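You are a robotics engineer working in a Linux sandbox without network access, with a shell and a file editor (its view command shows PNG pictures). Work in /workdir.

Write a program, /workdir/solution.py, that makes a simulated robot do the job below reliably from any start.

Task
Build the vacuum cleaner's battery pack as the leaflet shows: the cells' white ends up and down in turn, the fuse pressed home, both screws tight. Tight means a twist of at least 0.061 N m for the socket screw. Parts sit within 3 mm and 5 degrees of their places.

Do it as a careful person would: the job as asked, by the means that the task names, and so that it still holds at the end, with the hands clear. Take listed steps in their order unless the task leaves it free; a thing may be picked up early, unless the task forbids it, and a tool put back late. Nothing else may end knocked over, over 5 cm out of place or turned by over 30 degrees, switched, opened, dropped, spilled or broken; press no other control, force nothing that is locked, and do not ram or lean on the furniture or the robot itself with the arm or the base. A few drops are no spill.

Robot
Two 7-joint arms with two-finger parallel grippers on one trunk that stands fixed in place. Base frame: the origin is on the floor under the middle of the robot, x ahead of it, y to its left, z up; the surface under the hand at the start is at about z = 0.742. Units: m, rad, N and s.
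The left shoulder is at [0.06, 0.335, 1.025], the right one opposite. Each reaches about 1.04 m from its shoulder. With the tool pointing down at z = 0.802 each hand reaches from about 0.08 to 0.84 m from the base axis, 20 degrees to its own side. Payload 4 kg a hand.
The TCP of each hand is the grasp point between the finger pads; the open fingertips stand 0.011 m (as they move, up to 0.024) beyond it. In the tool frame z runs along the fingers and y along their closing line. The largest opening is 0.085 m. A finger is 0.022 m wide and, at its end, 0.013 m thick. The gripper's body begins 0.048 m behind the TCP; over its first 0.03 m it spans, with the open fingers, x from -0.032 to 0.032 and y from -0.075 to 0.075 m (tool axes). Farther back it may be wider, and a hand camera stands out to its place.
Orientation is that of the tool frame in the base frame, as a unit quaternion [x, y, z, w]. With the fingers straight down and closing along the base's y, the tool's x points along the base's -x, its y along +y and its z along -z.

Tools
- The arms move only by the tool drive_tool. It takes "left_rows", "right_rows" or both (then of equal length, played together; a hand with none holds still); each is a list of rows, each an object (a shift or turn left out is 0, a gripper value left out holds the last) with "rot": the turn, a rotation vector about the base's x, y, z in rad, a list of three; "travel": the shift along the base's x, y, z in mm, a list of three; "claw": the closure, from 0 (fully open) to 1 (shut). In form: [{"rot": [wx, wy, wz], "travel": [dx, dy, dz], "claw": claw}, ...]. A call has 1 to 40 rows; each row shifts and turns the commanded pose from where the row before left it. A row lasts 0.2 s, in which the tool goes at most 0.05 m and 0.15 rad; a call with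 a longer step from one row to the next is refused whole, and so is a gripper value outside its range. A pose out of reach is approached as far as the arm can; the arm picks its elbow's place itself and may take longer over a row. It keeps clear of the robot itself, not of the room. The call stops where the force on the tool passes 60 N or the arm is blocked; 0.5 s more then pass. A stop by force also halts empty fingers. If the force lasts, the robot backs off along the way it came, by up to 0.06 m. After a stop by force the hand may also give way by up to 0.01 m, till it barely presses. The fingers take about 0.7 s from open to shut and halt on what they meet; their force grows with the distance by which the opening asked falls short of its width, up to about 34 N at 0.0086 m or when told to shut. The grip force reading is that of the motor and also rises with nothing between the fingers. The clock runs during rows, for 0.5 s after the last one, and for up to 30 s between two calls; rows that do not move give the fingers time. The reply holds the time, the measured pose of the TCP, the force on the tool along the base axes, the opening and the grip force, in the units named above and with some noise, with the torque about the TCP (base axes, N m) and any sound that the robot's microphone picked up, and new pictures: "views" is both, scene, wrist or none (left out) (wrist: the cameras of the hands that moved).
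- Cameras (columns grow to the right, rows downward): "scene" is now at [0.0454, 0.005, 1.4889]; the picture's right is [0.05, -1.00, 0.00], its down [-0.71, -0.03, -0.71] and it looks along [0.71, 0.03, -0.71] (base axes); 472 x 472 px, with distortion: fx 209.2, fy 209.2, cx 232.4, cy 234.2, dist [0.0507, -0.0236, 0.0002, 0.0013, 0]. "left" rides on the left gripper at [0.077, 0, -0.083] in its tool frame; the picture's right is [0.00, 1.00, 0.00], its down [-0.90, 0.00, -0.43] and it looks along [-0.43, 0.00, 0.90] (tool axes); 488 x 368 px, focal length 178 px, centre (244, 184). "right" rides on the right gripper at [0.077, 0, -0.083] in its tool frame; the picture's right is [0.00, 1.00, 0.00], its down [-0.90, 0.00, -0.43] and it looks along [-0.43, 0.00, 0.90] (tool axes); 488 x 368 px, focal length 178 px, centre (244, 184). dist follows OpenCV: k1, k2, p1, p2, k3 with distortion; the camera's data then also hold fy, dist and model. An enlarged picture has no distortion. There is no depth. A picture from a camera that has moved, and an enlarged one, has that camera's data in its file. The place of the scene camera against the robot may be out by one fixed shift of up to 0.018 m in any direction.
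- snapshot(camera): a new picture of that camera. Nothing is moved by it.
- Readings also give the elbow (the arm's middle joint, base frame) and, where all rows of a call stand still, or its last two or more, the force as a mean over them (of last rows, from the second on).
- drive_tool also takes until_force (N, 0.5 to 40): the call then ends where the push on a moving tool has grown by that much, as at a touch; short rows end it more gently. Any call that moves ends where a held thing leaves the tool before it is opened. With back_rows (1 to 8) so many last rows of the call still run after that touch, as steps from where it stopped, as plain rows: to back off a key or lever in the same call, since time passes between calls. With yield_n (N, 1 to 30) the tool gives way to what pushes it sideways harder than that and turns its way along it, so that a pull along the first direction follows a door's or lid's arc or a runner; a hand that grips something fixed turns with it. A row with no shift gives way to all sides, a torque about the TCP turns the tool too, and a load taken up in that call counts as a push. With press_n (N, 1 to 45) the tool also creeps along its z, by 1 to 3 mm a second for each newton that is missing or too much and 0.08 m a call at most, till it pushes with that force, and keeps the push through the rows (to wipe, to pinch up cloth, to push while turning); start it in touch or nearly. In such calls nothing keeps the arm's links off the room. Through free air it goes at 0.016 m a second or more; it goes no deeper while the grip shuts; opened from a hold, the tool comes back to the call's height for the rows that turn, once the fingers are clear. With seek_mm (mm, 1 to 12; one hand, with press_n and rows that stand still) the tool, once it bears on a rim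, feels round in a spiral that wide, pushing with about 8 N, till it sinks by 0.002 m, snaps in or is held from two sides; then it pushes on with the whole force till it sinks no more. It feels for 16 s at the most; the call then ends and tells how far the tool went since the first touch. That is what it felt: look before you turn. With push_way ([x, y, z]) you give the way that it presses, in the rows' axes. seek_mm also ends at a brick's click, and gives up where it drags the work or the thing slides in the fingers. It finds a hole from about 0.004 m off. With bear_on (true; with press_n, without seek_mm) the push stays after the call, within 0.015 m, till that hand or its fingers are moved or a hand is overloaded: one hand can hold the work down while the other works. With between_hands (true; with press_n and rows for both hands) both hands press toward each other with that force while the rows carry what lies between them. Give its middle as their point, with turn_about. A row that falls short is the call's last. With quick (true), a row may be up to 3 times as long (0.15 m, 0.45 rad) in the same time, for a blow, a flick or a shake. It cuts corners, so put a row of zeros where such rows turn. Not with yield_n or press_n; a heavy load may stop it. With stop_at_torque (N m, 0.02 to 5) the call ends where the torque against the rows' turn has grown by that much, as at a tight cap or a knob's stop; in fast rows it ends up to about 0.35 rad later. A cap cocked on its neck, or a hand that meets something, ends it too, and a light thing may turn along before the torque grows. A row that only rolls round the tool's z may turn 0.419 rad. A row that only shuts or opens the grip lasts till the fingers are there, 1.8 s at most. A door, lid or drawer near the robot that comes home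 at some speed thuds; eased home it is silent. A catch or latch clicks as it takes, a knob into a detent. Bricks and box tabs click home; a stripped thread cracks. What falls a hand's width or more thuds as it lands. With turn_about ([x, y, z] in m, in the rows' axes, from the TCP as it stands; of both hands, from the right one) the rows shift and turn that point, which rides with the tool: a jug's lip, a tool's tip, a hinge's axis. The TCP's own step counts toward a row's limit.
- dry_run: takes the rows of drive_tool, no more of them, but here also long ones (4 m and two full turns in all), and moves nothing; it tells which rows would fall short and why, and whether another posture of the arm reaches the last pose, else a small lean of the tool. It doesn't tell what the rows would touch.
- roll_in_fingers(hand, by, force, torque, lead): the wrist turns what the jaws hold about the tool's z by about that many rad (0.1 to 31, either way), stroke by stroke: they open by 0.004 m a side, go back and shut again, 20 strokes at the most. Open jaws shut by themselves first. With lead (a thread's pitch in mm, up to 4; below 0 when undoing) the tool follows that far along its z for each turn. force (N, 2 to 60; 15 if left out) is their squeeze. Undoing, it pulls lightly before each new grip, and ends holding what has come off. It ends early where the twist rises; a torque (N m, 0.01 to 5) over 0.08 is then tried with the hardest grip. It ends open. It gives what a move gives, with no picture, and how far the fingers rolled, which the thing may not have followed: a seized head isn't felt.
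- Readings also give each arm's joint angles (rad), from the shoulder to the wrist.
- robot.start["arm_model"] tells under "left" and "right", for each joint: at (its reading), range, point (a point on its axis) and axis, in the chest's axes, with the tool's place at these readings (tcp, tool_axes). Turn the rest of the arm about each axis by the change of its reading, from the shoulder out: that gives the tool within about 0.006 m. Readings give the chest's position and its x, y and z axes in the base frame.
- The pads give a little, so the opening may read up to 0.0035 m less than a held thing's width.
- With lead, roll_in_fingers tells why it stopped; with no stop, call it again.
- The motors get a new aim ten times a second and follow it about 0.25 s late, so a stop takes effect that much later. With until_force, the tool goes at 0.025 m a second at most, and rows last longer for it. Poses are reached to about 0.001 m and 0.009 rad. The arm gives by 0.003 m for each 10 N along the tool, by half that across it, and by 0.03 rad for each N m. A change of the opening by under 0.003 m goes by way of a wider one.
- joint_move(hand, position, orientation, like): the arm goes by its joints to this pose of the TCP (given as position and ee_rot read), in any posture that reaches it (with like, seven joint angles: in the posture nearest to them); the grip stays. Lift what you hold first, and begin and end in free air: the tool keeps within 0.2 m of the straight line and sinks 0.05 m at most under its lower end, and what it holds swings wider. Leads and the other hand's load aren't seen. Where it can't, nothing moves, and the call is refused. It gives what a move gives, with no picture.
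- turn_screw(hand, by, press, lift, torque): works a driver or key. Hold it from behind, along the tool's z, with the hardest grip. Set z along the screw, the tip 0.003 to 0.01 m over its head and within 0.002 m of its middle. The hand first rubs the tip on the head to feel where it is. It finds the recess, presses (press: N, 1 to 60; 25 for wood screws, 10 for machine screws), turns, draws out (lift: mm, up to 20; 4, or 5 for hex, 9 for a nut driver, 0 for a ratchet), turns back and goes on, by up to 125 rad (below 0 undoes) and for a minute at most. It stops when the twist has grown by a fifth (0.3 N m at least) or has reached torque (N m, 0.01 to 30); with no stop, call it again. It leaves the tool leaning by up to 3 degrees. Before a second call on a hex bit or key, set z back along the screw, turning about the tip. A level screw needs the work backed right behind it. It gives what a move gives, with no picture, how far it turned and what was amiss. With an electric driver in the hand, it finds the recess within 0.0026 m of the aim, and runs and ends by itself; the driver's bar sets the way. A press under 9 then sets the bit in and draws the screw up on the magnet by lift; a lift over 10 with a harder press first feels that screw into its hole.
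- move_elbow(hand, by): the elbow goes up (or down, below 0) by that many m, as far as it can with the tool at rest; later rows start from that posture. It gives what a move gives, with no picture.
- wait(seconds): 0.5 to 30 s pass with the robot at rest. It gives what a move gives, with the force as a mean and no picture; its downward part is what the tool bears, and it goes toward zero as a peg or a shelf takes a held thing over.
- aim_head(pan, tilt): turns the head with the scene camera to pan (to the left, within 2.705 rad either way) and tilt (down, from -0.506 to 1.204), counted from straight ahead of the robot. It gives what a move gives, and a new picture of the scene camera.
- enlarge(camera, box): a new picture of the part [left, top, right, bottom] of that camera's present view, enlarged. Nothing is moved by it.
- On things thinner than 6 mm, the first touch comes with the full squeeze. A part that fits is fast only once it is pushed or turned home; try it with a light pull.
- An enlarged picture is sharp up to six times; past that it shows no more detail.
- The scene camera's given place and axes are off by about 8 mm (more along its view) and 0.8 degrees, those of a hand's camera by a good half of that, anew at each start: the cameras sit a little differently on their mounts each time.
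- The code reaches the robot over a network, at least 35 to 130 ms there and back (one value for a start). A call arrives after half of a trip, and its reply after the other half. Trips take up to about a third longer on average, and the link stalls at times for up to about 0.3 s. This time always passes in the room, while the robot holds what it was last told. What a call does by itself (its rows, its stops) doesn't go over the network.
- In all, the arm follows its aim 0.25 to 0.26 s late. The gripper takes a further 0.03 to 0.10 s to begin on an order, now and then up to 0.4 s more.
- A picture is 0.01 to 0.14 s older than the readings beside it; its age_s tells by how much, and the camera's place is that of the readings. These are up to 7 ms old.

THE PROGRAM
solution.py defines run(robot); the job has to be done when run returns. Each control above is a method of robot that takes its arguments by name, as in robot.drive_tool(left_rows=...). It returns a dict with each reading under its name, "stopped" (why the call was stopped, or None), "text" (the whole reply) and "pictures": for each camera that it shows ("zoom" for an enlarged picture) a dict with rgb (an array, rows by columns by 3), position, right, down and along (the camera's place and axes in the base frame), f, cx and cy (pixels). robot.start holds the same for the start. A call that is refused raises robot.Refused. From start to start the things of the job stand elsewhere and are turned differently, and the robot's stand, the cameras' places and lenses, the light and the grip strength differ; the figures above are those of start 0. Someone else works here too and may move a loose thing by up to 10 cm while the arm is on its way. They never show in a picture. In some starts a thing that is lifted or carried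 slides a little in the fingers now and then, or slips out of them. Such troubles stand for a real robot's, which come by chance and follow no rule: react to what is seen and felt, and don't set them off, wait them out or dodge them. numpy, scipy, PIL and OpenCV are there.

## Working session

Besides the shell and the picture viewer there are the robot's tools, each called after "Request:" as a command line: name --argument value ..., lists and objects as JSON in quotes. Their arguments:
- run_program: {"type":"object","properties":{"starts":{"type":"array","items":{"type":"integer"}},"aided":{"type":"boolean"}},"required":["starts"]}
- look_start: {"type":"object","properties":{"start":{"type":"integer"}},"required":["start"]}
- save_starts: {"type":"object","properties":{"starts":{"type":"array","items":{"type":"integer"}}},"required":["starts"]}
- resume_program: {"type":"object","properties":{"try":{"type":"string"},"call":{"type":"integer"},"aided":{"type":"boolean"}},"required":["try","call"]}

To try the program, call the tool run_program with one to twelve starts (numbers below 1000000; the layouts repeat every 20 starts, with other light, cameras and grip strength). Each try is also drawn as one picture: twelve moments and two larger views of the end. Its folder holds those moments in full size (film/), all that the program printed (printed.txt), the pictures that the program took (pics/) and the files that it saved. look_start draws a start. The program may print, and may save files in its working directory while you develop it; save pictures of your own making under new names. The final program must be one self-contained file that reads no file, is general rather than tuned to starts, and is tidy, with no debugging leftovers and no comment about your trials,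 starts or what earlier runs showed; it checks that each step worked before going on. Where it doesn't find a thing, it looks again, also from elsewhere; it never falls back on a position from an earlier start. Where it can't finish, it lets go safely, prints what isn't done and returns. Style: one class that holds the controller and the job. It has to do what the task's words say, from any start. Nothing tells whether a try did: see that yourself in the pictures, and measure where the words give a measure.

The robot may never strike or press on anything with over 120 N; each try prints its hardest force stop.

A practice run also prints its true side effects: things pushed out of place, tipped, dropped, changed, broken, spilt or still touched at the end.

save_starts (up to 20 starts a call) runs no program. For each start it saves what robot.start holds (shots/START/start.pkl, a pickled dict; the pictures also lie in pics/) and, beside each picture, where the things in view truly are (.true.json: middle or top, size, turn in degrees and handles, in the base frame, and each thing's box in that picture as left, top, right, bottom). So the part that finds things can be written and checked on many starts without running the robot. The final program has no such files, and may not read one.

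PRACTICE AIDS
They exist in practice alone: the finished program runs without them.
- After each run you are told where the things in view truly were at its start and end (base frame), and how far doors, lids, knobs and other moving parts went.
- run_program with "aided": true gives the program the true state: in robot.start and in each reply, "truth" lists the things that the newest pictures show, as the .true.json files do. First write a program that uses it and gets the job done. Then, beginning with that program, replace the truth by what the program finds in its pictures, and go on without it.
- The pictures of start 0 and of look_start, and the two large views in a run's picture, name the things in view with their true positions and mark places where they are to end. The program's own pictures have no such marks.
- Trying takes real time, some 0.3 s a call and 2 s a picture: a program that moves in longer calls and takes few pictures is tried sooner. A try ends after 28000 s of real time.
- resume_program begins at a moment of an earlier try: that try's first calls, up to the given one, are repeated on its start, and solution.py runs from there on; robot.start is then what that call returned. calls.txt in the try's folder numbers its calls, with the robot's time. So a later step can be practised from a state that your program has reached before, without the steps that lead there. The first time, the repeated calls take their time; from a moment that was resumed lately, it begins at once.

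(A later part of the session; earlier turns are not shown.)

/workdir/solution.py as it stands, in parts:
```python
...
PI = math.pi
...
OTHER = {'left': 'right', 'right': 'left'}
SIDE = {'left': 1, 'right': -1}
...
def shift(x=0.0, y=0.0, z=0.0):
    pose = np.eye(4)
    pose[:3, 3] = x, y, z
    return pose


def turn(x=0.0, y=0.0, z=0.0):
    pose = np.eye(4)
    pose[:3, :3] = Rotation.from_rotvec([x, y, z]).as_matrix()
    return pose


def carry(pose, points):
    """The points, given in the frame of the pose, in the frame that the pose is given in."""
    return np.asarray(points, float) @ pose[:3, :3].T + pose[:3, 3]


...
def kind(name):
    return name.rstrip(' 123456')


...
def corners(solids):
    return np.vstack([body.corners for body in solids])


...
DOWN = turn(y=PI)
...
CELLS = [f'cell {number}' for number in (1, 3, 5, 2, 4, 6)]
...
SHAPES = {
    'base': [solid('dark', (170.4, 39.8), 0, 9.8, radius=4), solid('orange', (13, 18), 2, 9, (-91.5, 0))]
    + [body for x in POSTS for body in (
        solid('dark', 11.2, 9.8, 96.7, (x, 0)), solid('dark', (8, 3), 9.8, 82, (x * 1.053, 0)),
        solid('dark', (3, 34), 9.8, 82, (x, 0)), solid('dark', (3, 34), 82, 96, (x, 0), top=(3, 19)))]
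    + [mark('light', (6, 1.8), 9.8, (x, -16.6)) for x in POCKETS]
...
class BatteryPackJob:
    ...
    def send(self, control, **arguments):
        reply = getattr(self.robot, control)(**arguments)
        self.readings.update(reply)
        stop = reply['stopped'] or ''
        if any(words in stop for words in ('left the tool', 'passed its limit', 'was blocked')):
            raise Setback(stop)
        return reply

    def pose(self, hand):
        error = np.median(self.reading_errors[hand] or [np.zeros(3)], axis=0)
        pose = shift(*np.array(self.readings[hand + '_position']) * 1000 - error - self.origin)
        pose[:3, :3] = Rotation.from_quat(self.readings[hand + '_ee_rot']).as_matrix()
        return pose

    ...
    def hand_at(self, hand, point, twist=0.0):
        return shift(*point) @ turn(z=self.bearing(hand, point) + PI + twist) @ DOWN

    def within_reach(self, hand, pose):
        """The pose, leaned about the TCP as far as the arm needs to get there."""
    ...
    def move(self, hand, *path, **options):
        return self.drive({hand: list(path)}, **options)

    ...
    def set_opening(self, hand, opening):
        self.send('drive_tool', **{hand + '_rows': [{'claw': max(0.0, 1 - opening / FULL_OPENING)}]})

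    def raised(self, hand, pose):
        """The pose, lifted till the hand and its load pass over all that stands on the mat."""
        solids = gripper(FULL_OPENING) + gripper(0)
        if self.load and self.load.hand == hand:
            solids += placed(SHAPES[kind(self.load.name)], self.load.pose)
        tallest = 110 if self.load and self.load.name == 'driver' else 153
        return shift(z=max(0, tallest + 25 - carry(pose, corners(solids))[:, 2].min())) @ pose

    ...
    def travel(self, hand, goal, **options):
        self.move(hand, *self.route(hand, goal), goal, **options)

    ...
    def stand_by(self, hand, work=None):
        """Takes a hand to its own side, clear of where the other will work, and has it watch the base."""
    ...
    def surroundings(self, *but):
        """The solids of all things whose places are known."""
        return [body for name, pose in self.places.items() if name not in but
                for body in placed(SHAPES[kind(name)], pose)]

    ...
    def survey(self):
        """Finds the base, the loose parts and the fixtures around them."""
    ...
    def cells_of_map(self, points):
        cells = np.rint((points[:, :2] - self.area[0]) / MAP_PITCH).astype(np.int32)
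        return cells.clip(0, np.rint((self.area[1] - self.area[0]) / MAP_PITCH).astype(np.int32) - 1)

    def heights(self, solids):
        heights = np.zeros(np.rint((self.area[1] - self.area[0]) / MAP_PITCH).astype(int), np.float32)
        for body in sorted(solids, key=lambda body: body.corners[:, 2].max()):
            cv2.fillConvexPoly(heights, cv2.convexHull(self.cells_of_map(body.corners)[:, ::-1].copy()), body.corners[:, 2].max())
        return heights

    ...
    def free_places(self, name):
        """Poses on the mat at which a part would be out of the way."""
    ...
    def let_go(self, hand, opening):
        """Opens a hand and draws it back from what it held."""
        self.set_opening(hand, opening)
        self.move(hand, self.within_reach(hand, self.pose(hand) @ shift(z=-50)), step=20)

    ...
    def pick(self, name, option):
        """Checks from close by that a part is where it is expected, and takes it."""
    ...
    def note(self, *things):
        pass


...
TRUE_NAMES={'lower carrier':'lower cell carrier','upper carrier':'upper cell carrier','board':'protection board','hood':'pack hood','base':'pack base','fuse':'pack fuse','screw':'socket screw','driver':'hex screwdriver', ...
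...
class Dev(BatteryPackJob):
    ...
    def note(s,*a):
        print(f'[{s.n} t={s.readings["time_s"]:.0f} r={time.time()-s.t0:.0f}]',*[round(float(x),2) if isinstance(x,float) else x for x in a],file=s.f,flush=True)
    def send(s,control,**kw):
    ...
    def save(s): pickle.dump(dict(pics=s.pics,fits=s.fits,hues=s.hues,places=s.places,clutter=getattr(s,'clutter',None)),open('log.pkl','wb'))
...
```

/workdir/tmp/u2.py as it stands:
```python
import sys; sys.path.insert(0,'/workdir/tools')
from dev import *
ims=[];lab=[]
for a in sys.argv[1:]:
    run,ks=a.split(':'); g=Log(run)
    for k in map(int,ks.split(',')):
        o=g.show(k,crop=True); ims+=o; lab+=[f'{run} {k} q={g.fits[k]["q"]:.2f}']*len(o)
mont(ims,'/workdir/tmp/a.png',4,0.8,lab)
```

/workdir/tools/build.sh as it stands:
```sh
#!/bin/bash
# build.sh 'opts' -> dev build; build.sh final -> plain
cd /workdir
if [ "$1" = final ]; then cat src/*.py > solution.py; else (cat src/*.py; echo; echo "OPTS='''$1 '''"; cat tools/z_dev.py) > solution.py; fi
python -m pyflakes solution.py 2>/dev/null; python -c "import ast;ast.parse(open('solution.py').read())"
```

```bash
cd /workdir && cat > exp/drop.py <<'EOF'

def run(robot):
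    j=Dev(robot)
    def tell(tag,name,at):
        j.send('wait',seconds=4); T=[]
        for cam in ('scene','left','right'):
            t=j.send('snapshot',camera=cam)['truth']; T+=t['things'] if isinstance(t,dict) else t
        out={}
        for x in T:
            if x['name']==TRUE_NAMES[kind(name)]:
                c=np.array(x['centre'])*1000-j.origin
                if all(norm(c-carry(p,corners(SHAPES[kind(n)])).mean(0))>14 for n,p in j.places.items() if kind(n)==kind(name)) and all(norm(c-o)>3 for o in old): out[tuple(c)]=f"{c-at} tilt {x['tilt']} yaw {x['yaw']}"
        old.extend(map(np.array,out)); j.note('DROP',tag,name,list(out.values()))
    old=[]
    try:
        j.survey(); k=int(abs(j.places['base'][0,3]+j.places['hood'][1,3]))
        for i,name in enumerate(CELLS+['screw 1','fuse','screw 2','upper carrier','lower carrier','board','hood','driver']):
            try:
                if name=='driver': goals=[j.places[name]]
                else: goals=[j.places[name]]
                plan=j.plan(name,goals,30)
                if plan.cost>150: j.note('skip',name); continue
                j.pick(name,plan.pick); L=j.load; h=L.hand
                places=j.free_places('cell 1') if False else None
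                load,j.load=j.load,None; j.places['hood ']=j.places.get('hood',shift())
                taken=np.uint8(j.clutter>0)|np.uint8(j.heights(j.surroundings())>0); del j.places['hood ']; j.load=load
                for o in old: taken[tuple(j.cells_of_map(o[None]).T)]=1
                room=cv2.distanceTransform(np.pad(1-taken,1),cv2.DIST_L2,5)[1:-1,1:-1]
                spots=np.mgrid[0:201:10,-200:300:10].reshape(2,-1).T+j.places['base'][:2,3]; spot=spots[room[tuple(j.cells_of_map(spots).T)].argmax()]
                tool=j.hand_at(h,[*spot,200]); height=180; tag='high'
                if kind(name)=='cell':
                    lean=(0.78,1.3)[(i//2+k)%2] ; height=(180,35)[i%2]; tag=f'lean {lean} h {height}'
                    tool=shift(*spot,200)@turn(z=-SIDE[h]*PI/2)@DOWN@turn(y=lean)
                    if lean>1: tool=shift(*spot,200)@turn(z=-SIDE[h]*PI/2)@DOWN@turn(y=.2); tag=f'flat h {height}'
                tool=shift(z=height-carry(tool@L.pose,corners(SHAPES[kind(name)]))[:,2].min())@tool
                j.stand_by(OTHER[h],spot); j.travel(h,tool); at=carry(j.pose(h)@L.pose,corners(SHAPES[kind(name)])).mean(0)*[1,1,0]
                j.load=None; j.set_opening(h,L.grasp.width+5); tell(tag,name,at)
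                j.move(h,j.within_reach(h,j.raised(h,j.pose(h))))
            except Setback as e: j.note('SETBACK',name,e); j.load=None; j.let_go('left',60); j.let_go('right',60)
    except Exception: traceback.print_exc()
    j.save()
EOF
tools/build.sh ""; cat exp/drop.py >> solution.py; (sleep 200; ps aux --sort=-rss | head -8 > tmp/ps.txt; free -m >> tmp/ps.txt) &
```

```text
(no output)
```

Request:
run_program --starts '[1,3,5,17]' --aided true

```text
start 1: the program ran to its end; ended at 506 s after 301 calls; force stops 0; side effects: none; picture: runs/020_start1/film.png
truly, at the start (base frame, m): lower cell carrier middle [0.646, 0.372, 0.748], turned -33.0 degrees; pack cell middle [0.49, -0.138, 0.755], turned -81.0 degrees; pack cell middle [0.495, -0.17, 0.755], turned -81.0 degrees; pack cell middle [0.5, -0.203, 0.755], turned -81.0 degrees; pack cell middle [0.505, -0.235, 0.755], turned -81.0 degrees; pack cell middle [0.51, -0.268, 0.755], turned -81.0 degrees; pack cell middle [0.516, -0.301, 0.755], turned -81.0 degrees; upper cell carrier middle [0.46, 0.29, 0.75], turned 94.0 degrees; protection board middle [0.639, 0.174, 0.747], turned 84.0 degrees; pack hood middle [0.723, 0.201, 0.787], turned 78.0 degrees; pack fuse middle [0.63, -0.052, 0.744], turned -121.0 degrees; new cell tray middle [0.503, -0.219, 0.747], turned -81.0 degrees; pack base middle [0.545, 0.012, 0.79], turned -90.0 degrees; hex screwdriver middle [0.67, -0.263, 0.823], turned -78.0 degrees; screw block middle [0.655, -0.145, 0.748], turned -90.0 degrees; board rest middle [0.6, 0.245, 0.748], turned -90.0 degrees
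truly, at the end (base frame, m): lower cell carrier middle [0.686, -0.065, 0.758], turned -33.0 degrees; pack cell middle [0.729, -0.115, 0.751], turned 162.0 degrees; pack cell middle [0.681, -0.169, 0.751], turned 159.0 degrees; pack cell middle [0.731, -0.022, 0.751], turned -179.0 degrees; pack cell middle [0.785, 0.046, 0.751], turned -3.0 degrees; pack cell middle [0.761, -0.4, 0.751], turned 164.0 degrees; pack cell middle [0.718, -0.281, 0.751], turned -32.0 degrees; upper cell carrier middle [0.536, 0.17, 0.75], turned 59.0 degrees; protection board middle [0.623, 0.176, 0.747], turned 76.0 degrees; pack hood middle [0.699, 0.1, 0.771], turned -16.0 degrees; socket screw middle [0.748, -0.19, 0.745], turned -29.0 degrees; hex screwdriver middle [0.764, 0.199, 0.754], turned 117.0 degrees; leaflet middle [0.909, 0.023, 0.875], turned -94.0 degrees; board rest middle [0.601, 0.245, 0.748], turned -89.0 degrees; fuse block middle [0.665, 0.045, 0.747], turned -90.0 degrees; pack base middle [0.545, 0.012, 0.79], turned -90.0 degrees

start 3: the program ran to its end; ended at 524 s after 307 calls; force stops 0; side effects: none; picture: runs/020_start3/film.png
truly, at the start (base frame, m): lower cell carrier middle [0.394, 0.405, 0.748], turned -131.0 degrees; pack cell middle [0.432, -0.083, 0.755], turned -101.0 degrees; pack cell middle [0.426, -0.116, 0.755], turned -101.0 degrees; pack cell middle [0.42, -0.148, 0.755], turned -101.0 degrees; pack cell middle [0.414, -0.181, 0.755], turned -101.0 degrees; pack cell middle [0.408, -0.213, 0.755], turned -101.0 degrees; pack cell middle [0.402, -0.246, 0.755], turned -101.0 degrees; upper cell carrier middle [0.374, 0.108, 0.75], turned 83.0 degrees; protection board middle [0.382, 0.286, 0.747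], turned 10.0 degrees; pack hood middle [0.559, 0.437, 0.787], turned 95.0 degrees; pack fuse middle [0.66, 0.137, 0.744], turned -127.0 degrees; socket screw middle [0.606, 0.008, 0.752], turned -33.0 degrees; socket screw middle [0.546, 0.092, 0.752], turned -80.0 degrees; board rest middle [0.5, 0.345, 0.748], turned -90.0 degrees; fuse block middle [0.565, 0.145, 0.747], turned -90.0 degrees; pack base middle [0.445, 0.112, 0.79], turned -90.0 degrees
truly, at the end (base frame, m): lower cell carrier middle [0.661, 0.368, 0.749], turned 134.0 degrees; pack cell middle [0.652, 0.14, 0.751], turned 2.0 degrees; pack cell middle [0.697, 0.245, 0.751], turned 156.0 degrees; pack cell middle [0.621, 0.275, 0.751], turned 173.0 degrees; pack cell middle [0.555, 0.239, 0.751], turned 178.0 degrees; pack cell middle [0.648, -0.001, 0.751], turned -13.0 degrees; pack cell middle [0.626, 0.024, 0.751], turned 166.0 degrees; upper cell carrier middle [0.636, 0.215, 0.75], turned -25.0 degrees; protection board middle [0.662, 0.419, 0.747], turned -9.0 degrees; pack hood middle [0.567, 0.451, 0.764], turned 22.0 degrees; socket screw middle [0.594, 0.007, 0.745], turned -82.0 degrees; board rest middle [0.498, 0.335, 0.748], turned -90.0 degrees; fuse block middle [0.565, 0.145, 0.747], turned -90.0 degrees; hex screwdriver middle [0.372, 0.231, 0.754], turned 23.0 degrees; pack base middle [0.445, 0.111, 0.79], turned -90.0 degrees

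start 5: the program ran to its end; ended at 520 s after 323 calls; force stops 0; side effects: pk rest was pushed out of place; picture: runs/020_start5/film.png
truly, at the start (base frame, m): lower cell carrier middle [0.311, 0.131, 0.748], turned -114.0 degrees; pack cell middle [0.358, -0.192, 0.755], turned -93.0 degrees; pack cell middle [0.357, -0.225, 0.755], turned -93.0 degrees; pack cell middle [0.355, -0.258, 0.755], turned -93.0 degrees; pack cell middle [0.354, -0.291, 0.755], turned -93.0 degrees; pack cell middle [0.352, -0.324, 0.755], turned -93.0 degrees; pack cell middle [0.351, -0.357, 0.755], turned -93.0 degrees; upper cell carrier middle [0.341, 0.288, 0.75], turned -46.0 degrees; protection board middle [0.404, 0.184, 0.747], turned 164.0 degrees; pack hood middle [0.525, 0.222, 0.787], turned 96.0 degrees; pack fuse middle [0.458, 0.107, 0.744], turned -99.0 degrees; socket screw middle [0.276, -0.287, 0.752], turned -158.0 degrees; hex screwdriver middle [0.558, -0.253, 0.823], turned -99.0 degrees; pack base middle [0.395, 0.012, 0.79], turned -90.0 degrees; fuse block middle [0.515, 0.045, 0.747], turned -90.0 degrees; screwdriver stand middle [0.558, -0.255, 0.765], turned -99.0 degrees
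truly, at the end (base frame, m): lower cell carrier middle [0.592, 0.281, 0.753], turned 80.0 degrees; pack cell middle [0.558, -0.031, 0.774], turned 171.0 degrees; pack cell middle [0.497, -0.04, 0.751], turned 180.0 degrees; pack cell middle [0.582, -0.378, 0.751], turned 179.0 degrees; pack cell middle [0.634, -0.163, 0.751], turned -174.0 degrees; pack cell middle [0.561, -0.151, 0.751], turned 4.0 degrees; pack cell middle [0.604, -0.071, 0.751], turned -175.0 degrees; upper cell carrier middle [0.599, 0.032, 0.75], turned -62.0 degrees; protection board middle [0.393, 0.166, 0.747], turned 152.0 degrees; pack hood middle [0.541, 0.185, 0.787], turned -9.0 degrees; socket screw middle [0.497, -0.247, 0.752], turned 12.0 degrees; hex screwdriver middle [0.476, 0.11, 0.754], turned 142.0 degrees; fuse block middle [0.515, 0.045, 0.747], turned -90.0 degrees; pack base middle [0.395, 0.012, 0.79], turned -90.0 degrees; board rest middle [0.415, 0.256, 0.748], turned -141.0 degrees; leaflet middle [0.741, -0.054, 0.875], turned -86.0 degrees

start 17: the program ran to its end; ended at 523 s after 303 calls; force stops 0; side effects: none; picture: runs/020_start17/film.png
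truly, at the start (base frame, m): lower cell carrier middle [0.307, 0.09, 0.748], turned -46.0 degrees; pack cell middle [0.371, -0.202, 0.755], turned -76.0 degrees; pack cell middle [0.379, -0.234, 0.755], turned -76.0 degrees; pack cell middle [0.387, -0.266, 0.755], turned -76.0 degrees; pack cell middle [0.395, -0.298, 0.755], turned -76.0 degrees; pack cell middle [0.403, -0.331, 0.755], turned -76.0 degrees; pack cell middle [0.41, -0.363, 0.755], turned -76.0 degrees; upper cell carrier middle [0.343, 0.313, 0.75], turned 174.0 degrees; protection board middle [0.58, 0.046, 0.747], turned 89.0 degrees; pack hood middle [0.568, 0.276, 0.787], turned 115.0 degrees; pack fuse middle [0.287, 0.2, 0.744], turned 103.0 degrees; socket screw middle [0.304, -0.016, 0.752], turned -173.0 degrees; hex screwdriver middle [0.539, -0.229, 0.823], turned -70.0 degrees; screwdriver stand middle [0.54, -0.23, 0.765], turned -70.0 degrees; new cell tray middle [0.391, -0.282, 0.747], turned -76.0 degrees; screw block middle [0.505, -0.145, 0.748], turned -90.0 degrees
truly, at the end (base frame, m): lower cell carrier middle [0.399, 0.219, 0.748], turned 76.0 degrees; pack cell middle [0.45, 0.115, 0.751], turned 158.0 degrees; pack cell middle [0.461, 0.09, 0.751], turned -27.0 degrees; pack cell middle [0.465, -0.038, 0.751], turned -49.0 degrees; pack cell middle [0.585, -0.144, 0.751], turned -179.0 degrees; pack cell middle [0.536, 0.144, 0.774], turned 177.0 degrees; pack cell middle [0.424, 0.124, 0.755], turned 8.0 degrees; upper cell carrier middle [0.485, 0.147, 0.75], turned 147.0 degrees; protection board middle [0.595, 0.094, 0.747], turned -20.0 degrees; pack hood middle [0.62, 0.254, 0.762], turned 5.0 degrees; pack fuse middle [0.523, 0.218, 0.751], turned 69.0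 degrees; leaflet middle [0.763, -0.029, 0.875], turned -97.0 degrees; hex screwdriver middle [0.535, -0.026, 0.754], turned 146.0 degrees; board rest middle [0.45, 0.245, 0.748], turned -90.0 degrees; fuse block middle [0.515, 0.045, 0.747], turned -90.0 degrees; pack base middle [0.395, 0.011, 0.79], turned -90.0 degrees
```

```bash
cd /workdir; cat tmp/ps.txt | cut -c1-200; for n in 1 3 5 17; do echo == $n; grep -E "DROP|SETBACK|skip|EXC" runs/020_start$n/log.txt | cut -d']' -f2- | cut -c1-210; done
```

```text
USER       PID %CPU %MEM    VSZ   RSS TTY      STAT START   TIME COMMAND
root         1  0.3  0.4  72184 16468 ?        S<Ll 07:03   1:08 /process_api --firecracker-init --addr 0.0.0.0:2024 --max-ws-buffer-size 32768 --block-local-connections --log-vsock-port 5002 --contro
               total        used        free      shared  buff/cache   available
Mem:            3987        1337        2482          13         390        2649
Swap:              0           0           0
== 1
 DROP lean 0.78 h 180 cell 1 ['[  9.2 -61.6   9. ] tilt 90 yaw -18.0']
 DROP lean 0.78 h 35 cell 3 ['[ -0.6 -71.9   9. ] tilt 90 yaw 162.0', '[ -51.6 -124.9    9. ] tilt 90 yaw 159.0']
 DROP flat h 180 cell 5 ['[ 6.5 13.7  9. ] tilt 90 yaw 180.0']
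 DROP flat h 35 cell 2 ['[-18.9 -65.7   9. ] tilt 90 yaw -179.0', '[34.1  4.3  9. ] tilt 90 yaw -1.0']
 DROP lean 0.78 h 180 cell 4 ['[  -3.6 -139.5    9. ] tilt 90 yaw 178.0']
 DROP lean 0.78 h 35 cell 6 ['[  24.3 -193.1    9. ] tilt 90 yaw 164.0', '[-18.7 -74.1   9. ] tilt 90 yaw -32.0']
 DROP high screw 1 ['[14.3  3.1  3. ] tilt 82 yaw -29.0']
 DROP high fuse ['[19.  38.5  2. ] tilt 90 yaw -100.0']
 DROP high screw 2 ['[-21.    7.2   3. ] tilt 83 yaw -113.0']
   EXC drive_tool drive stopped in row 13 (left hand): the held thing left the tool; the commanded pose is now the measured one
 SETBACK upper carrier stopped in row 13 (left hand): the held thing left the tool; the commanded pose is now the measured one
 DROP high lower carrier ['[-10.3   1.7  16. ] tilt 171 yaw -33.0']
 skip board
 DROP high hood ['[-32.5 -54.   29. ] tilt 86 yaw -16.0']
 DROP high driver ['[ 7.8 -5.1 12. ] tilt 90 yaw 117.0']
== 3
 DROP lean 0.78 h 180 cell 1 ['[ 65.4 -15.2   9. ] tilt 90 yaw 2.0']
 DROP lean 0.78 h 35 cell 3 ['[115.3  97.3   9. ] tilt 90 yaw 155.0']
 DROP flat h 180 cell 5 ['[10.5 17.3  9. ] tilt 90 yaw 173.0']
 DROP flat h 35 cell 2 ['[2.2 8.2 9. ] tilt 90 yaw 179.0']
 DROP lean 0.78 h 180 cell 4 ['[ 19.9 -63.9   9. ] tilt 90 yaw -13.0']
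 DROP lean 0.78 h 35 cell 6 ['[ 26.6 -67.9   9. ] tilt 90 yaw -13.0', '[  4.6 -42.9   9. ] tilt 90 yaw 166.0']
 SETBACK screw 1 the screw 1 is not where it was
 SETBACK fuse the fuse is not where it was
 DROP high screw 2 ['[ 48.6 -47.    3. ] tilt 83 yaw -82.0', '[-0.4 -0.  10. ] tilt 0 yaw 71.0']
 DROP high upper carrier ['[7.6 0.9 8. ] tilt 150 yaw -25.0']
 DROP high lower carrier ['[-1.2  2.  12. ] tilt 90 yaw 173.0']
 DROP high board ['[-9.6 -1.1  5. ] tilt 0 yaw 5.0']
 DROP high hood ['[-16.4  85.4  22. ] tilt 93 yaw 22.0']
 DROP high driver ['[-232.5 -138.8   12. ] tilt 90 yaw 23.0']
== 5
 DROP flat h 180 cell 1 ['[ 3.3 16.1 32. ] tilt 0 yaw 171.0']
 DROP flat h 35 cell 3 ['[0.5 6.8 9. ] tilt 90 yaw 180.0']
 DROP lean 0.78 h 180 cell 5 ['[  -2.2 -209.4    9. ] tilt 90 yaw 179.0']
 DROP lean 0.78 h 35 cell 2 ['[53.3  2.1  9. ] tilt 90 yaw -174.0']
 DROP flat h 180 cell 4 ['[  0.6 -18.9   9. ] tilt 90 yaw -177.0']
 DROP flat h 35 cell 6 ['[-25.8 -62.5   9. ] tilt 90 yaw 4.0', '[17.2 17.5  9. ] tilt 90 yaw -175.0']
 SETBACK screw 1 the fingers do not get around the screw 1
 DROP high fuse ['[-2.2  1.   2. ] tilt 90 yaw -103.0']
 DROP high screw 2 ['[ -5.4 -10.3   3. ] tilt 82 yaw 179.0']
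 DROP high upper carrier ['[21.8 11.2  8. ] tilt 150 yaw -62.0']
 DROP high lower carrier ['[10.  33.2 11. ] tilt 175 yaw 80.0']
 DROP high board ['[ 8.  -3.4  5. ] tilt 0 yaw 152.0']
 DROP high hood ['[-5.  21.2 45. ] tilt 0 yaw -9.0']
 DROP high driver ['[-17.2 -24.   12. ] tilt 90 yaw 142.0']
== 17
 DROP lean 0.78 h 180 cell 1 ['[-45.5 -13.9   9. ] tilt 90 yaw 159.0']
 DROP lean 0.78 h 35 cell 3 ['[ -1.2 -38.6  32. ] tilt 0 yaw -161.0']
 DROP flat h 180 cell 5 ['[  0.2 -14.5   9. ] tilt 90 yaw 177.0']
 DROP flat h 35 cell 2 ['[0.5 4.  9. ] tilt 90 yaw -179.0']
 DROP lean 0.78 h 180 cell 4 ['[-76.7 -30.2   9. ] tilt 90 yaw 157.0', '[-65.7 -55.2   9. ] tilt 90 yaw -28.0', '[ 9.3 -1.2 32. ] tilt 0 yaw 177.0']
 DROP lean 0.78 h 35 cell 6 ['[ 21.6 -31.2  13. ] tilt 82 yaw 18.0']
 DROP high screw 1 ['[7.1 8.2 3. ] tilt 82 yaw 137.0']
 DROP high fuse ['[ 1.3 21.3  9. ] tilt 90 yaw 102.0']
 DROP high screw 2 ['[-0.3 -0.2 10. ] tilt 0 yaw -15.0']
 DROP high upper carrier ['[-5.7 -5.3  8. ] tilt 150 yaw 147.0']
 DROP high lower carrier ['[ 3.7 53.4  6. ] tilt 180 yaw 76.0']
 DROP high board ['[-11.    2.5   5. ] tilt 0 yaw -20.0']
 DROP high hood ['[24.7 59.3 20. ] tilt 90 yaw 5.0']
 DROP high driver ['[-60.3 -30.2  12. ] tilt 90 yaw 146.0']
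```

View /workdir/runs/020_start17/film.png

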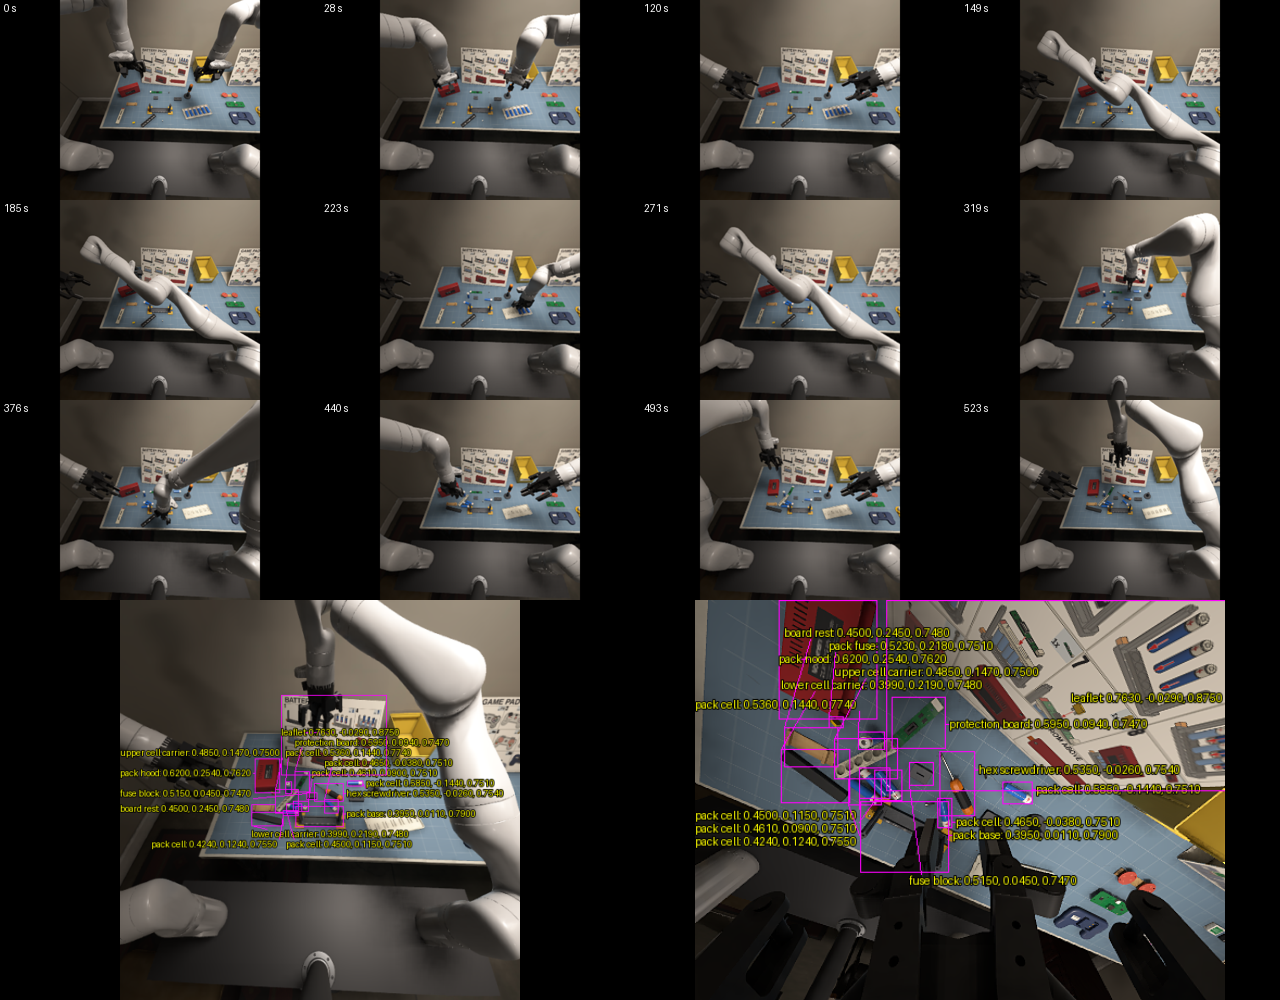

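```bash
cd /workdir
grep -n -i -E "turn|screw" runs/015_start8/out.txt | cut -c1-420 | tail -42; cat exp/e5.py | tail -30
```

```text
23:[52 t=491]     0 {'name': 'hex screwdriver', 'centre': [0.682, -0.105, 0.842], 'yaw': -76.0, 'tilt': 1, 'foot_top_z': [0.769, 0.915]}
25:[54 t=492]     1 {'name': 'hex screwdriver', 'centre': [0.681, -0.102, 0.971], 'yaw': -77.0, 'tilt': 1, 'foot_top_z': [0.899, 1.044]}
28:[58 t=495]     2 {'name': 'hex screwdriver', 'centre': [0.496, -0.021, 0.977], 'yaw': -98.0, 'tilt': 1, 'foot_top_z': [0.904, 1.05]}
30:[59 t=495]     3 {'name': 'socket screw', 'centre': [0.496, -0.021, 0.841], 'yaw': 46.0, 'tilt': 0, 'foot_top_z': [0.83, 0.851]}
33:[66 t=561] : 0.0579 | left_finger_force: 0.1 | left_joint angles: [-0.236, 0.38, -0.337, 1.564, 0.129, 1.222, 1.45] | left_elbow: [0.2118, 0.3717, 1.4175] | right_position: [0.4943, -0.0218, 0.9797] | right_ee_rot: [-0.314, 0.949, -0.001, -0.009] | right_contact_force: [0.2, -0.6, -1.6] | right_torque: [-0.02, 0.02, 0.0] | right_width: 0.0249 | right_finger_force: 24.7 | right_joint angles: [0.717, 0.593, 0.188, 1
34:[66 t=561] turned right [494.3 -21.8 237.7] F [0.2, -0.6, -1.6] M [-0.02, 0.02, 0.0] w 24.9 q [0.717, 0.593, 0.188, 1.255, -0.11, 1.321, -3.035]
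35:[67 t=561]     5 {'name': 'socket screw', 'centre': [0.495, -0.02, 0.839], 'yaw': 18.0, 'tilt': 0, 'foot_top_z': [0.828, 0.849]}
36:[68 t=611] h: 0.0579 | left_finger_force: 0.1 | left_joint angles: [-0.236, 0.38, -0.337, 1.564, 0.129, 1.222, 1.45] | left_elbow: [0.2118, 0.3717, 1.4175] | right_position: [0.4935, -0.0213, 0.9778] | right_ee_rot: [-0.411, 0.911, -0.006, -0.008] | right_contact_force: [0.0, -0.4, -1.1] | right_torque: [0.01, 0.0, 0.0] | right_width: 0.0249 | right_finger_force: 25.1 | right_joint angles: [0.665, 0.593, 0.08, 1.2
37:[68 t=611] turned right [493.5 -21.3 235.8] F [0.0, -0.4, -1.1] M [0.01, 0.0, 0.0] w 24.9 q [0.665, 0.593, 0.08, 1.257, -0.038, 1.312, -2.883]
38:[69 t=611]     6 {'name': 'socket screw', 'centre': [0.495, -0.02, 0.837], 'yaw': -149.0, 'tilt': 0, 'foot_top_z': [0.827, 0.848]}
39:[70 t=643] STOP turn_screw the twist has grown
40:[70 t=643] 0.1 | left_joint angles: [-0.236, 0.38, -0.337, 1.564, 0.129, 1.222, 1.45] | left_elbow: [0.2118, 0.3717, 1.4175] | right_position: [0.4944, -0.0217, 0.9705] | right_ee_rot: [-0.655, 0.755, -0.007, -0.007] | right_contact_force: [-0.5, -0.7, 0.3] | right_torque: [0.03, -0.04, -0.01] | right_width: 0.0249 | right_finger_force: 25.1 | right_joint angles: [0.579, 0.6, -0.08, 1.272, 0.063, 1.285, -2.375] | 
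41:[70 t=643] turned right [494.4 -21.7 228.5] F [-0.5, -0.7, 0.3] M [0.03, -0.04, -0.01] w 24.9 q [0.579, 0.6, -0.08, 1.272, 0.063, 1.285, -2.375]
42:[71 t=643]     7 {'name': 'socket screw', 'centre': [0.495, -0.02, 0.836], 'yaw': 23.0, 'tilt': 0, 'foot_top_z': [0.825, 0.846]}
    s.say('DRIVER')
    s.go(R,down(682,-105,260,-PI/2),w=45)
    G=down(681.5,-104.5,153-42+tip(25),np.radians(-69))
    s.go(R,T(z=60)@G); s.settle(R,T(z=60)@G,tol=.6); s.go(R,G,step=15); s.settle(R,G); s.claw(R,0); s.st(R,'grip')
    s.go(R,T(z=20)@G,step=8); get(s,R,'hex screwdriver',(s.pose(R)@[0,0,60,1])[:3]); s.st(R,'lift'); s.go(R,T(z=150)@G); get(s,R,'hex screwdriver',(s.pose(R)@[0,0,60,1])[:3]); s.st(R,'lift')
    for k in(0,1):
        P=down(BX,BY+(-75,75)[k],290,-PI/2 if k==0 else -PI/2)
        s.go(R,P); s.settle(R,P); x=get(s,R,'hex screwdriver',(s.pose(R)@[0,0,60,1])[:3]); s.st(R,'over')
        sc=get(s,R,'socket screw',[BX,P[1,3],TAB+100])
        H=s.pose(R); c=np.array(x['centre'])*1000; g=(H@[0,0,5,1])[:3]; zt=x['foot_top_z'][0]*1000
        tp=c+(c-g)*(c[2]-zt)/(g[2]-c[2])*.5; tp[2]=zt
        tgt=np.r_[np.array(sc['centre'][:2])*1000,sc['foot_top_z'][1]*1000+5]
        Q=T(*(tgt-tp))@H; s.go(R,Q,step=10); s.settle(R,Q); s.st(R,'above'); s.zoom(R,tgt,40,'tip')
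        for i in range(3):
            r=s.call('turn_screw',hand=R,by=125 if k==0 else 10,press=10,lift=5,torque=0.12); s.say(r['text'][-600:].replace('\n',' | ')); s.st(R,'turned'); get(s,R,'socket screw',tgt,40)
            if r['stopped'] or k: break
        if k==1:
            for j in range(9):
                q7=s.now['right_joint angles'][6]; back=int((q7+2.9)/(PI/3))*PI/3
                s.go(R,T(z=6)@s.pose(R))
                if back>0: s.call('drive_tool',right_rows=[{'rot':[0,0,back/14]}]*14)
                s.go(R,T(z=-12)@s.pose(R),step=2,until_force=5); s.st(R,'in')
                r=s.call('drive_tool',right_rows=[{'rot':[0,0,-5.236/14]}]*14,press_n=8,stop_at_torque=.1); s.st(R,'stroke'); get(s,R,'socket screw',tgt,40)
                if r['stopped']: break
            if s.now['right_joint angles'][6]>1:
                s.go(R,T(z=6)@s.pose(R)); s.call('drive_tool',right_rows=[{'rot':[0,0,PI/10]}]*10); s.go(R,T(z=-12)@s.pose(R),step=2,until_force=5)
            for j in range(18):
                r=s.call('drive_tool',right_rows=[{'rot':[0,0,-.1]},{},{},{}],press_n=8); s.st(R,'tq'); s.say(r['text'].split('head pan')[1][20:200].replace('\n',' | '))
            get(s,R,'socket screw',tgt,40)
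        s.go(R,T(z=30)@s.pose(R))
```

```bash
cd /workdir && sed -n '33p;36p;40p' runs/015_start8/out.txt | cut -c420-900; sed -n '43,200p' runs/015_start8/out.txt | cut -c1-200 | head -70; cat runs/015_start8/printed.txt | tail -5 | cut -c1-300
```

```text
55, -0.11, 1.321, -3.035] | right_elbow: [0.2409, -0.1788, 1.371] | chest position: [-0.0, 0.0002, 1.0248] | chest axes: [[1.0, 0.0, 0.0], [0.0, 1.0, 0.0], [0.0, 0.0, 1.0]] | head pan, tilt: [0.098, 0.909] | turned: 12.113
, -0.038, 1.312, -2.883] | right_elbow: [0.2491, -0.1893, 1.3704] | chest position: [-0.0, 0.0002, 1.0248] | chest axes: [[1.0, 0.0, 0.0], [0.0, 1.0, 0.0], [0.0, 0.0, 1.0]] | head pan, tilt: [0.098, 0.909] | turned: 15.848
ght_elbow: [0.2631, -0.204, 1.3707] | chest position: [-0.0, 0.0002, 1.0248] | chest axes: [[1.0, 0.0, 0.0], [0.0, 1.0, 0.0], [0.0, 0.0, 1.0]] | head pan, tilt: [0.098, 0.909] | turned: 9.896 | stopped: the twist has grown
    return self._answer()
           ~~~~~~~~~~~~^^
Refused: row 1 steps farther than a row can; nothing moved
```

```bash
cd /workdir && cat tools/dims.py; sed -i 's/mont(ims,.*/mont(ims,"\/workdir\/tmp\/a.png",int(os.environ.get("C",4)),float(os.environ.get("S",.8)),lab)/' tmp/u2.py; C=3 S=1 timeout 300 python tmp/u2.py 019_start8:65,63,84,85 019_start14:91
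```

```text
exec(open('/workdir/tools/dev.py').read())
from scipy.spatial import cKDTree
MODELS={
'hood':(dict(L=170,W=40,r=4,H=89,c=2.5,i=2,d=5.6,x=75),lambda L,W,r,H,c,i,d,x:[solid('red',(L,W),0,H-c,radius=r),solid('red',(L,W),H-c,H,top=(L-2*i,W-2*i),radius=r)]+[mark('dark',d,H,(s*x,0)) for s in(-1,1)],['H','c']),
'driver':(dict(z1=62,d1=15,z2=80,z3=122,z4=138,D=23.4,dt=16,D2=22),lambda z1,d1,z2,z3,z4,D,dt,D2:[solid('dark',D2,z2,z3,top=D,facets=1),solid('orange',d1,z1,z2,top=D2,facets=1),solid('orange',D,z3,z4,facets=1),solid('orange',D,z4,145,top=dt,facets=1)],[]),
'upper carrier':(dict(L=130,W=25,H=10.4,r=2.5,a=7.3,b=23,x=-59.2,p1=-46,p2=36,d=3.5),lambda L,W,H,r,a,b,x,p1,p2,d:[solid('metal',d,H,17,(p1,0)),solid('metal',d,H,17,(p2,0)),solid('light',(L,W),0,H,radius=r),mark('red',(a,b),H,(x,0))],['H']),
'lower carrier':(dict(L=130,W=25,H=13,r=2.5),lambda L,W,H,r:[solid('dark',(L,W),0,H,radius=r)],[]),
'board':(dict(L=112,W=24,t=1.6,a=12,b=20,h=9.6,x=48.3,a2=24,b2=12,h2=8.6,x2=-14.7,p1=-45.5,p2=36.5,d=4.5),lambda L,W,t,a,b,h,x,a2,b2,h2,x2,p1,p2,d:[mark('mat',d,t,(p1,0)),mark('mat',d,t,(p2,0)),solid('green',(L,W),0,t),solid('light',(a,b),t,h,(x,0)),solid('dark',(a2,b2),t,h2,(x2,0))],['t','h','h2']),
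'base':(dict(L=170,W=40,r=5,H=10,d=10.6,T=96.7,f=34,z=84,ft=10,px=75,y=-16.3,m=6,n=1.5,rib=9),lambda L,W,r,H,d,T,f,z,ft,px,y,m,n,rib:[solid('dark',(L,W),0,H,radius=r)]+[b for x in(-px,px) for b in (solid('dark',d,H,T,(x,0)),solid('dark',(3,f),H,z,(x,0)),solid('dark',(3,f),z,96,(x,0),top=(3,ft)),solid('dark',(rib,3),H,z,(x+np.sign(x)*rib/2,0)))]+[mark('light',(m,n),H,(x,y)) for x in POCKETS]+[mark('light',(n,m),H,(x,y)) for x in POCKETS[::2]],[]),
'cell':(dict(D=18,c=51),lambda D,c:[solid('blue',D,0,c),solid('light',D,c,65)],[]),
'fuse':(dict(L=19,T=5,z=6,H=18,b=5,x=4.5),lambda L,T,z,H,b,x:[solid('yellow',(L,T),z,H)]+[solid('metal',(b,.8),0,z,(s*x,0)) for s in(-1,1)],['T']),
'screw':(dict(D=7.6,H=21),lambda D,H:[mark('light',D,H)],[]),
}
data={}
for n in (0,1,2,3,5,7,8,9,10,12,14,16):
    j,V,L=mounted(n,tags=[NAMES[a] for a in sys.argv[1:]]+['survey']*('driver' in sys.argv))
    for vs in V.values():
        for v in vs: v.paints={k:(p*255).astype(np.uint8) for k,p in v.paints.items()}; del v.rgb
    keep={}
    for name in sys.argv[1:]:
        if name=='board' and n in(0,4,6,11,13,15,19): continue
        keep[name]=V[NAMES[name]][:2]+(V['survey'][1::2] if name=='driver' else [])
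    j.robot=j.readings=None; data[n]=(j,keep)
_s=sample
def sample(i,p): return _s(i,p)/255 if i.dtype==np.uint8 else _s(i,p)
for name in sys.argv[1:]:
    par,make,fixed=MODELS[name]; keys=[k for k in par if k not in fixed]; poses={n:true_pose(n,name) for n in data}
    if name=='driver': poses={n:p@turn(z=PI/8) for n,p in poses.items()}
    for it,w in enumerate((4,2.5,1.5,1,1)):
        SHAPES[name]=make(**par); p0=np.vstack([b.points for b in SHAPES[name]]); J=[]
        for k in keys:
            for e in(1e-4,-1e-4):
                p1=np.vstack([b.points for b in make(**dict(par,**{k:par[k]+e}))])
                if len(p1)==len(p0): break
            J.append((p1-p0)/e)
        J=np.stack(J,-1); tree=cKDTree(p0); A=np.eye(len(keys))*3.; B=np.zeros(len(keys)); Q=[]
        for n,(j,keep) in data.items():
            if name not in keep: continue
            P,q=j.fit(name,poses[n],keep[name],[],FLAT,span=4 if it==0 else 1.5); poses[n]=P; Q.append(q); rows=[]
            for v in keep[name]:
                p,o,a,b=j.outline(v,placed(SHAPES[name],P),[])
                if not len(p): continue
                off,cl,px=j.edges(v,p,o,a,b,w); i=tree.query(carry(inv(P),p))[1]
                wt=np.sqrt(cl/(1+(off/(.4*w+.3*px))**2)**2/(.2+.4*px)**2/6)
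                rows.append(np.c_[np.einsum('nk,nkp->np',o@P[:3,:3],J[i]),o[:,:2],np.cross(p-P[:3,3],o)[:,2],off]*wt[:,None])
            R=np.vstack(rows); M=R.T@R; k=len(keys); S=M[:k]-M[:k,k:k+3]@np.linalg.solve(M[k:k+3,k:k+3]+np.eye(3)*1e-3,M[k:k+3]); A+=S[:,:k]; B+=S[:,-1]
        for k,d in zip(keys,np.linalg.solve(A,B)): par[k]+=d
    print(name,{k:round(float(v),2) for k,v in par.items()},'q',np.round([min(Q),np.median(Q)],2))
    D=np.array([np.r_[step_between(true_pose(n,name),poses[n])[0][:2],np.degrees(step_between(true_pose(n,name),poses[n])[1][2])] for n in data if name in data[n][1]]); print('   err mean',D.mean(0),'sd',D.std(0),'max',abs(D).max(0))
```

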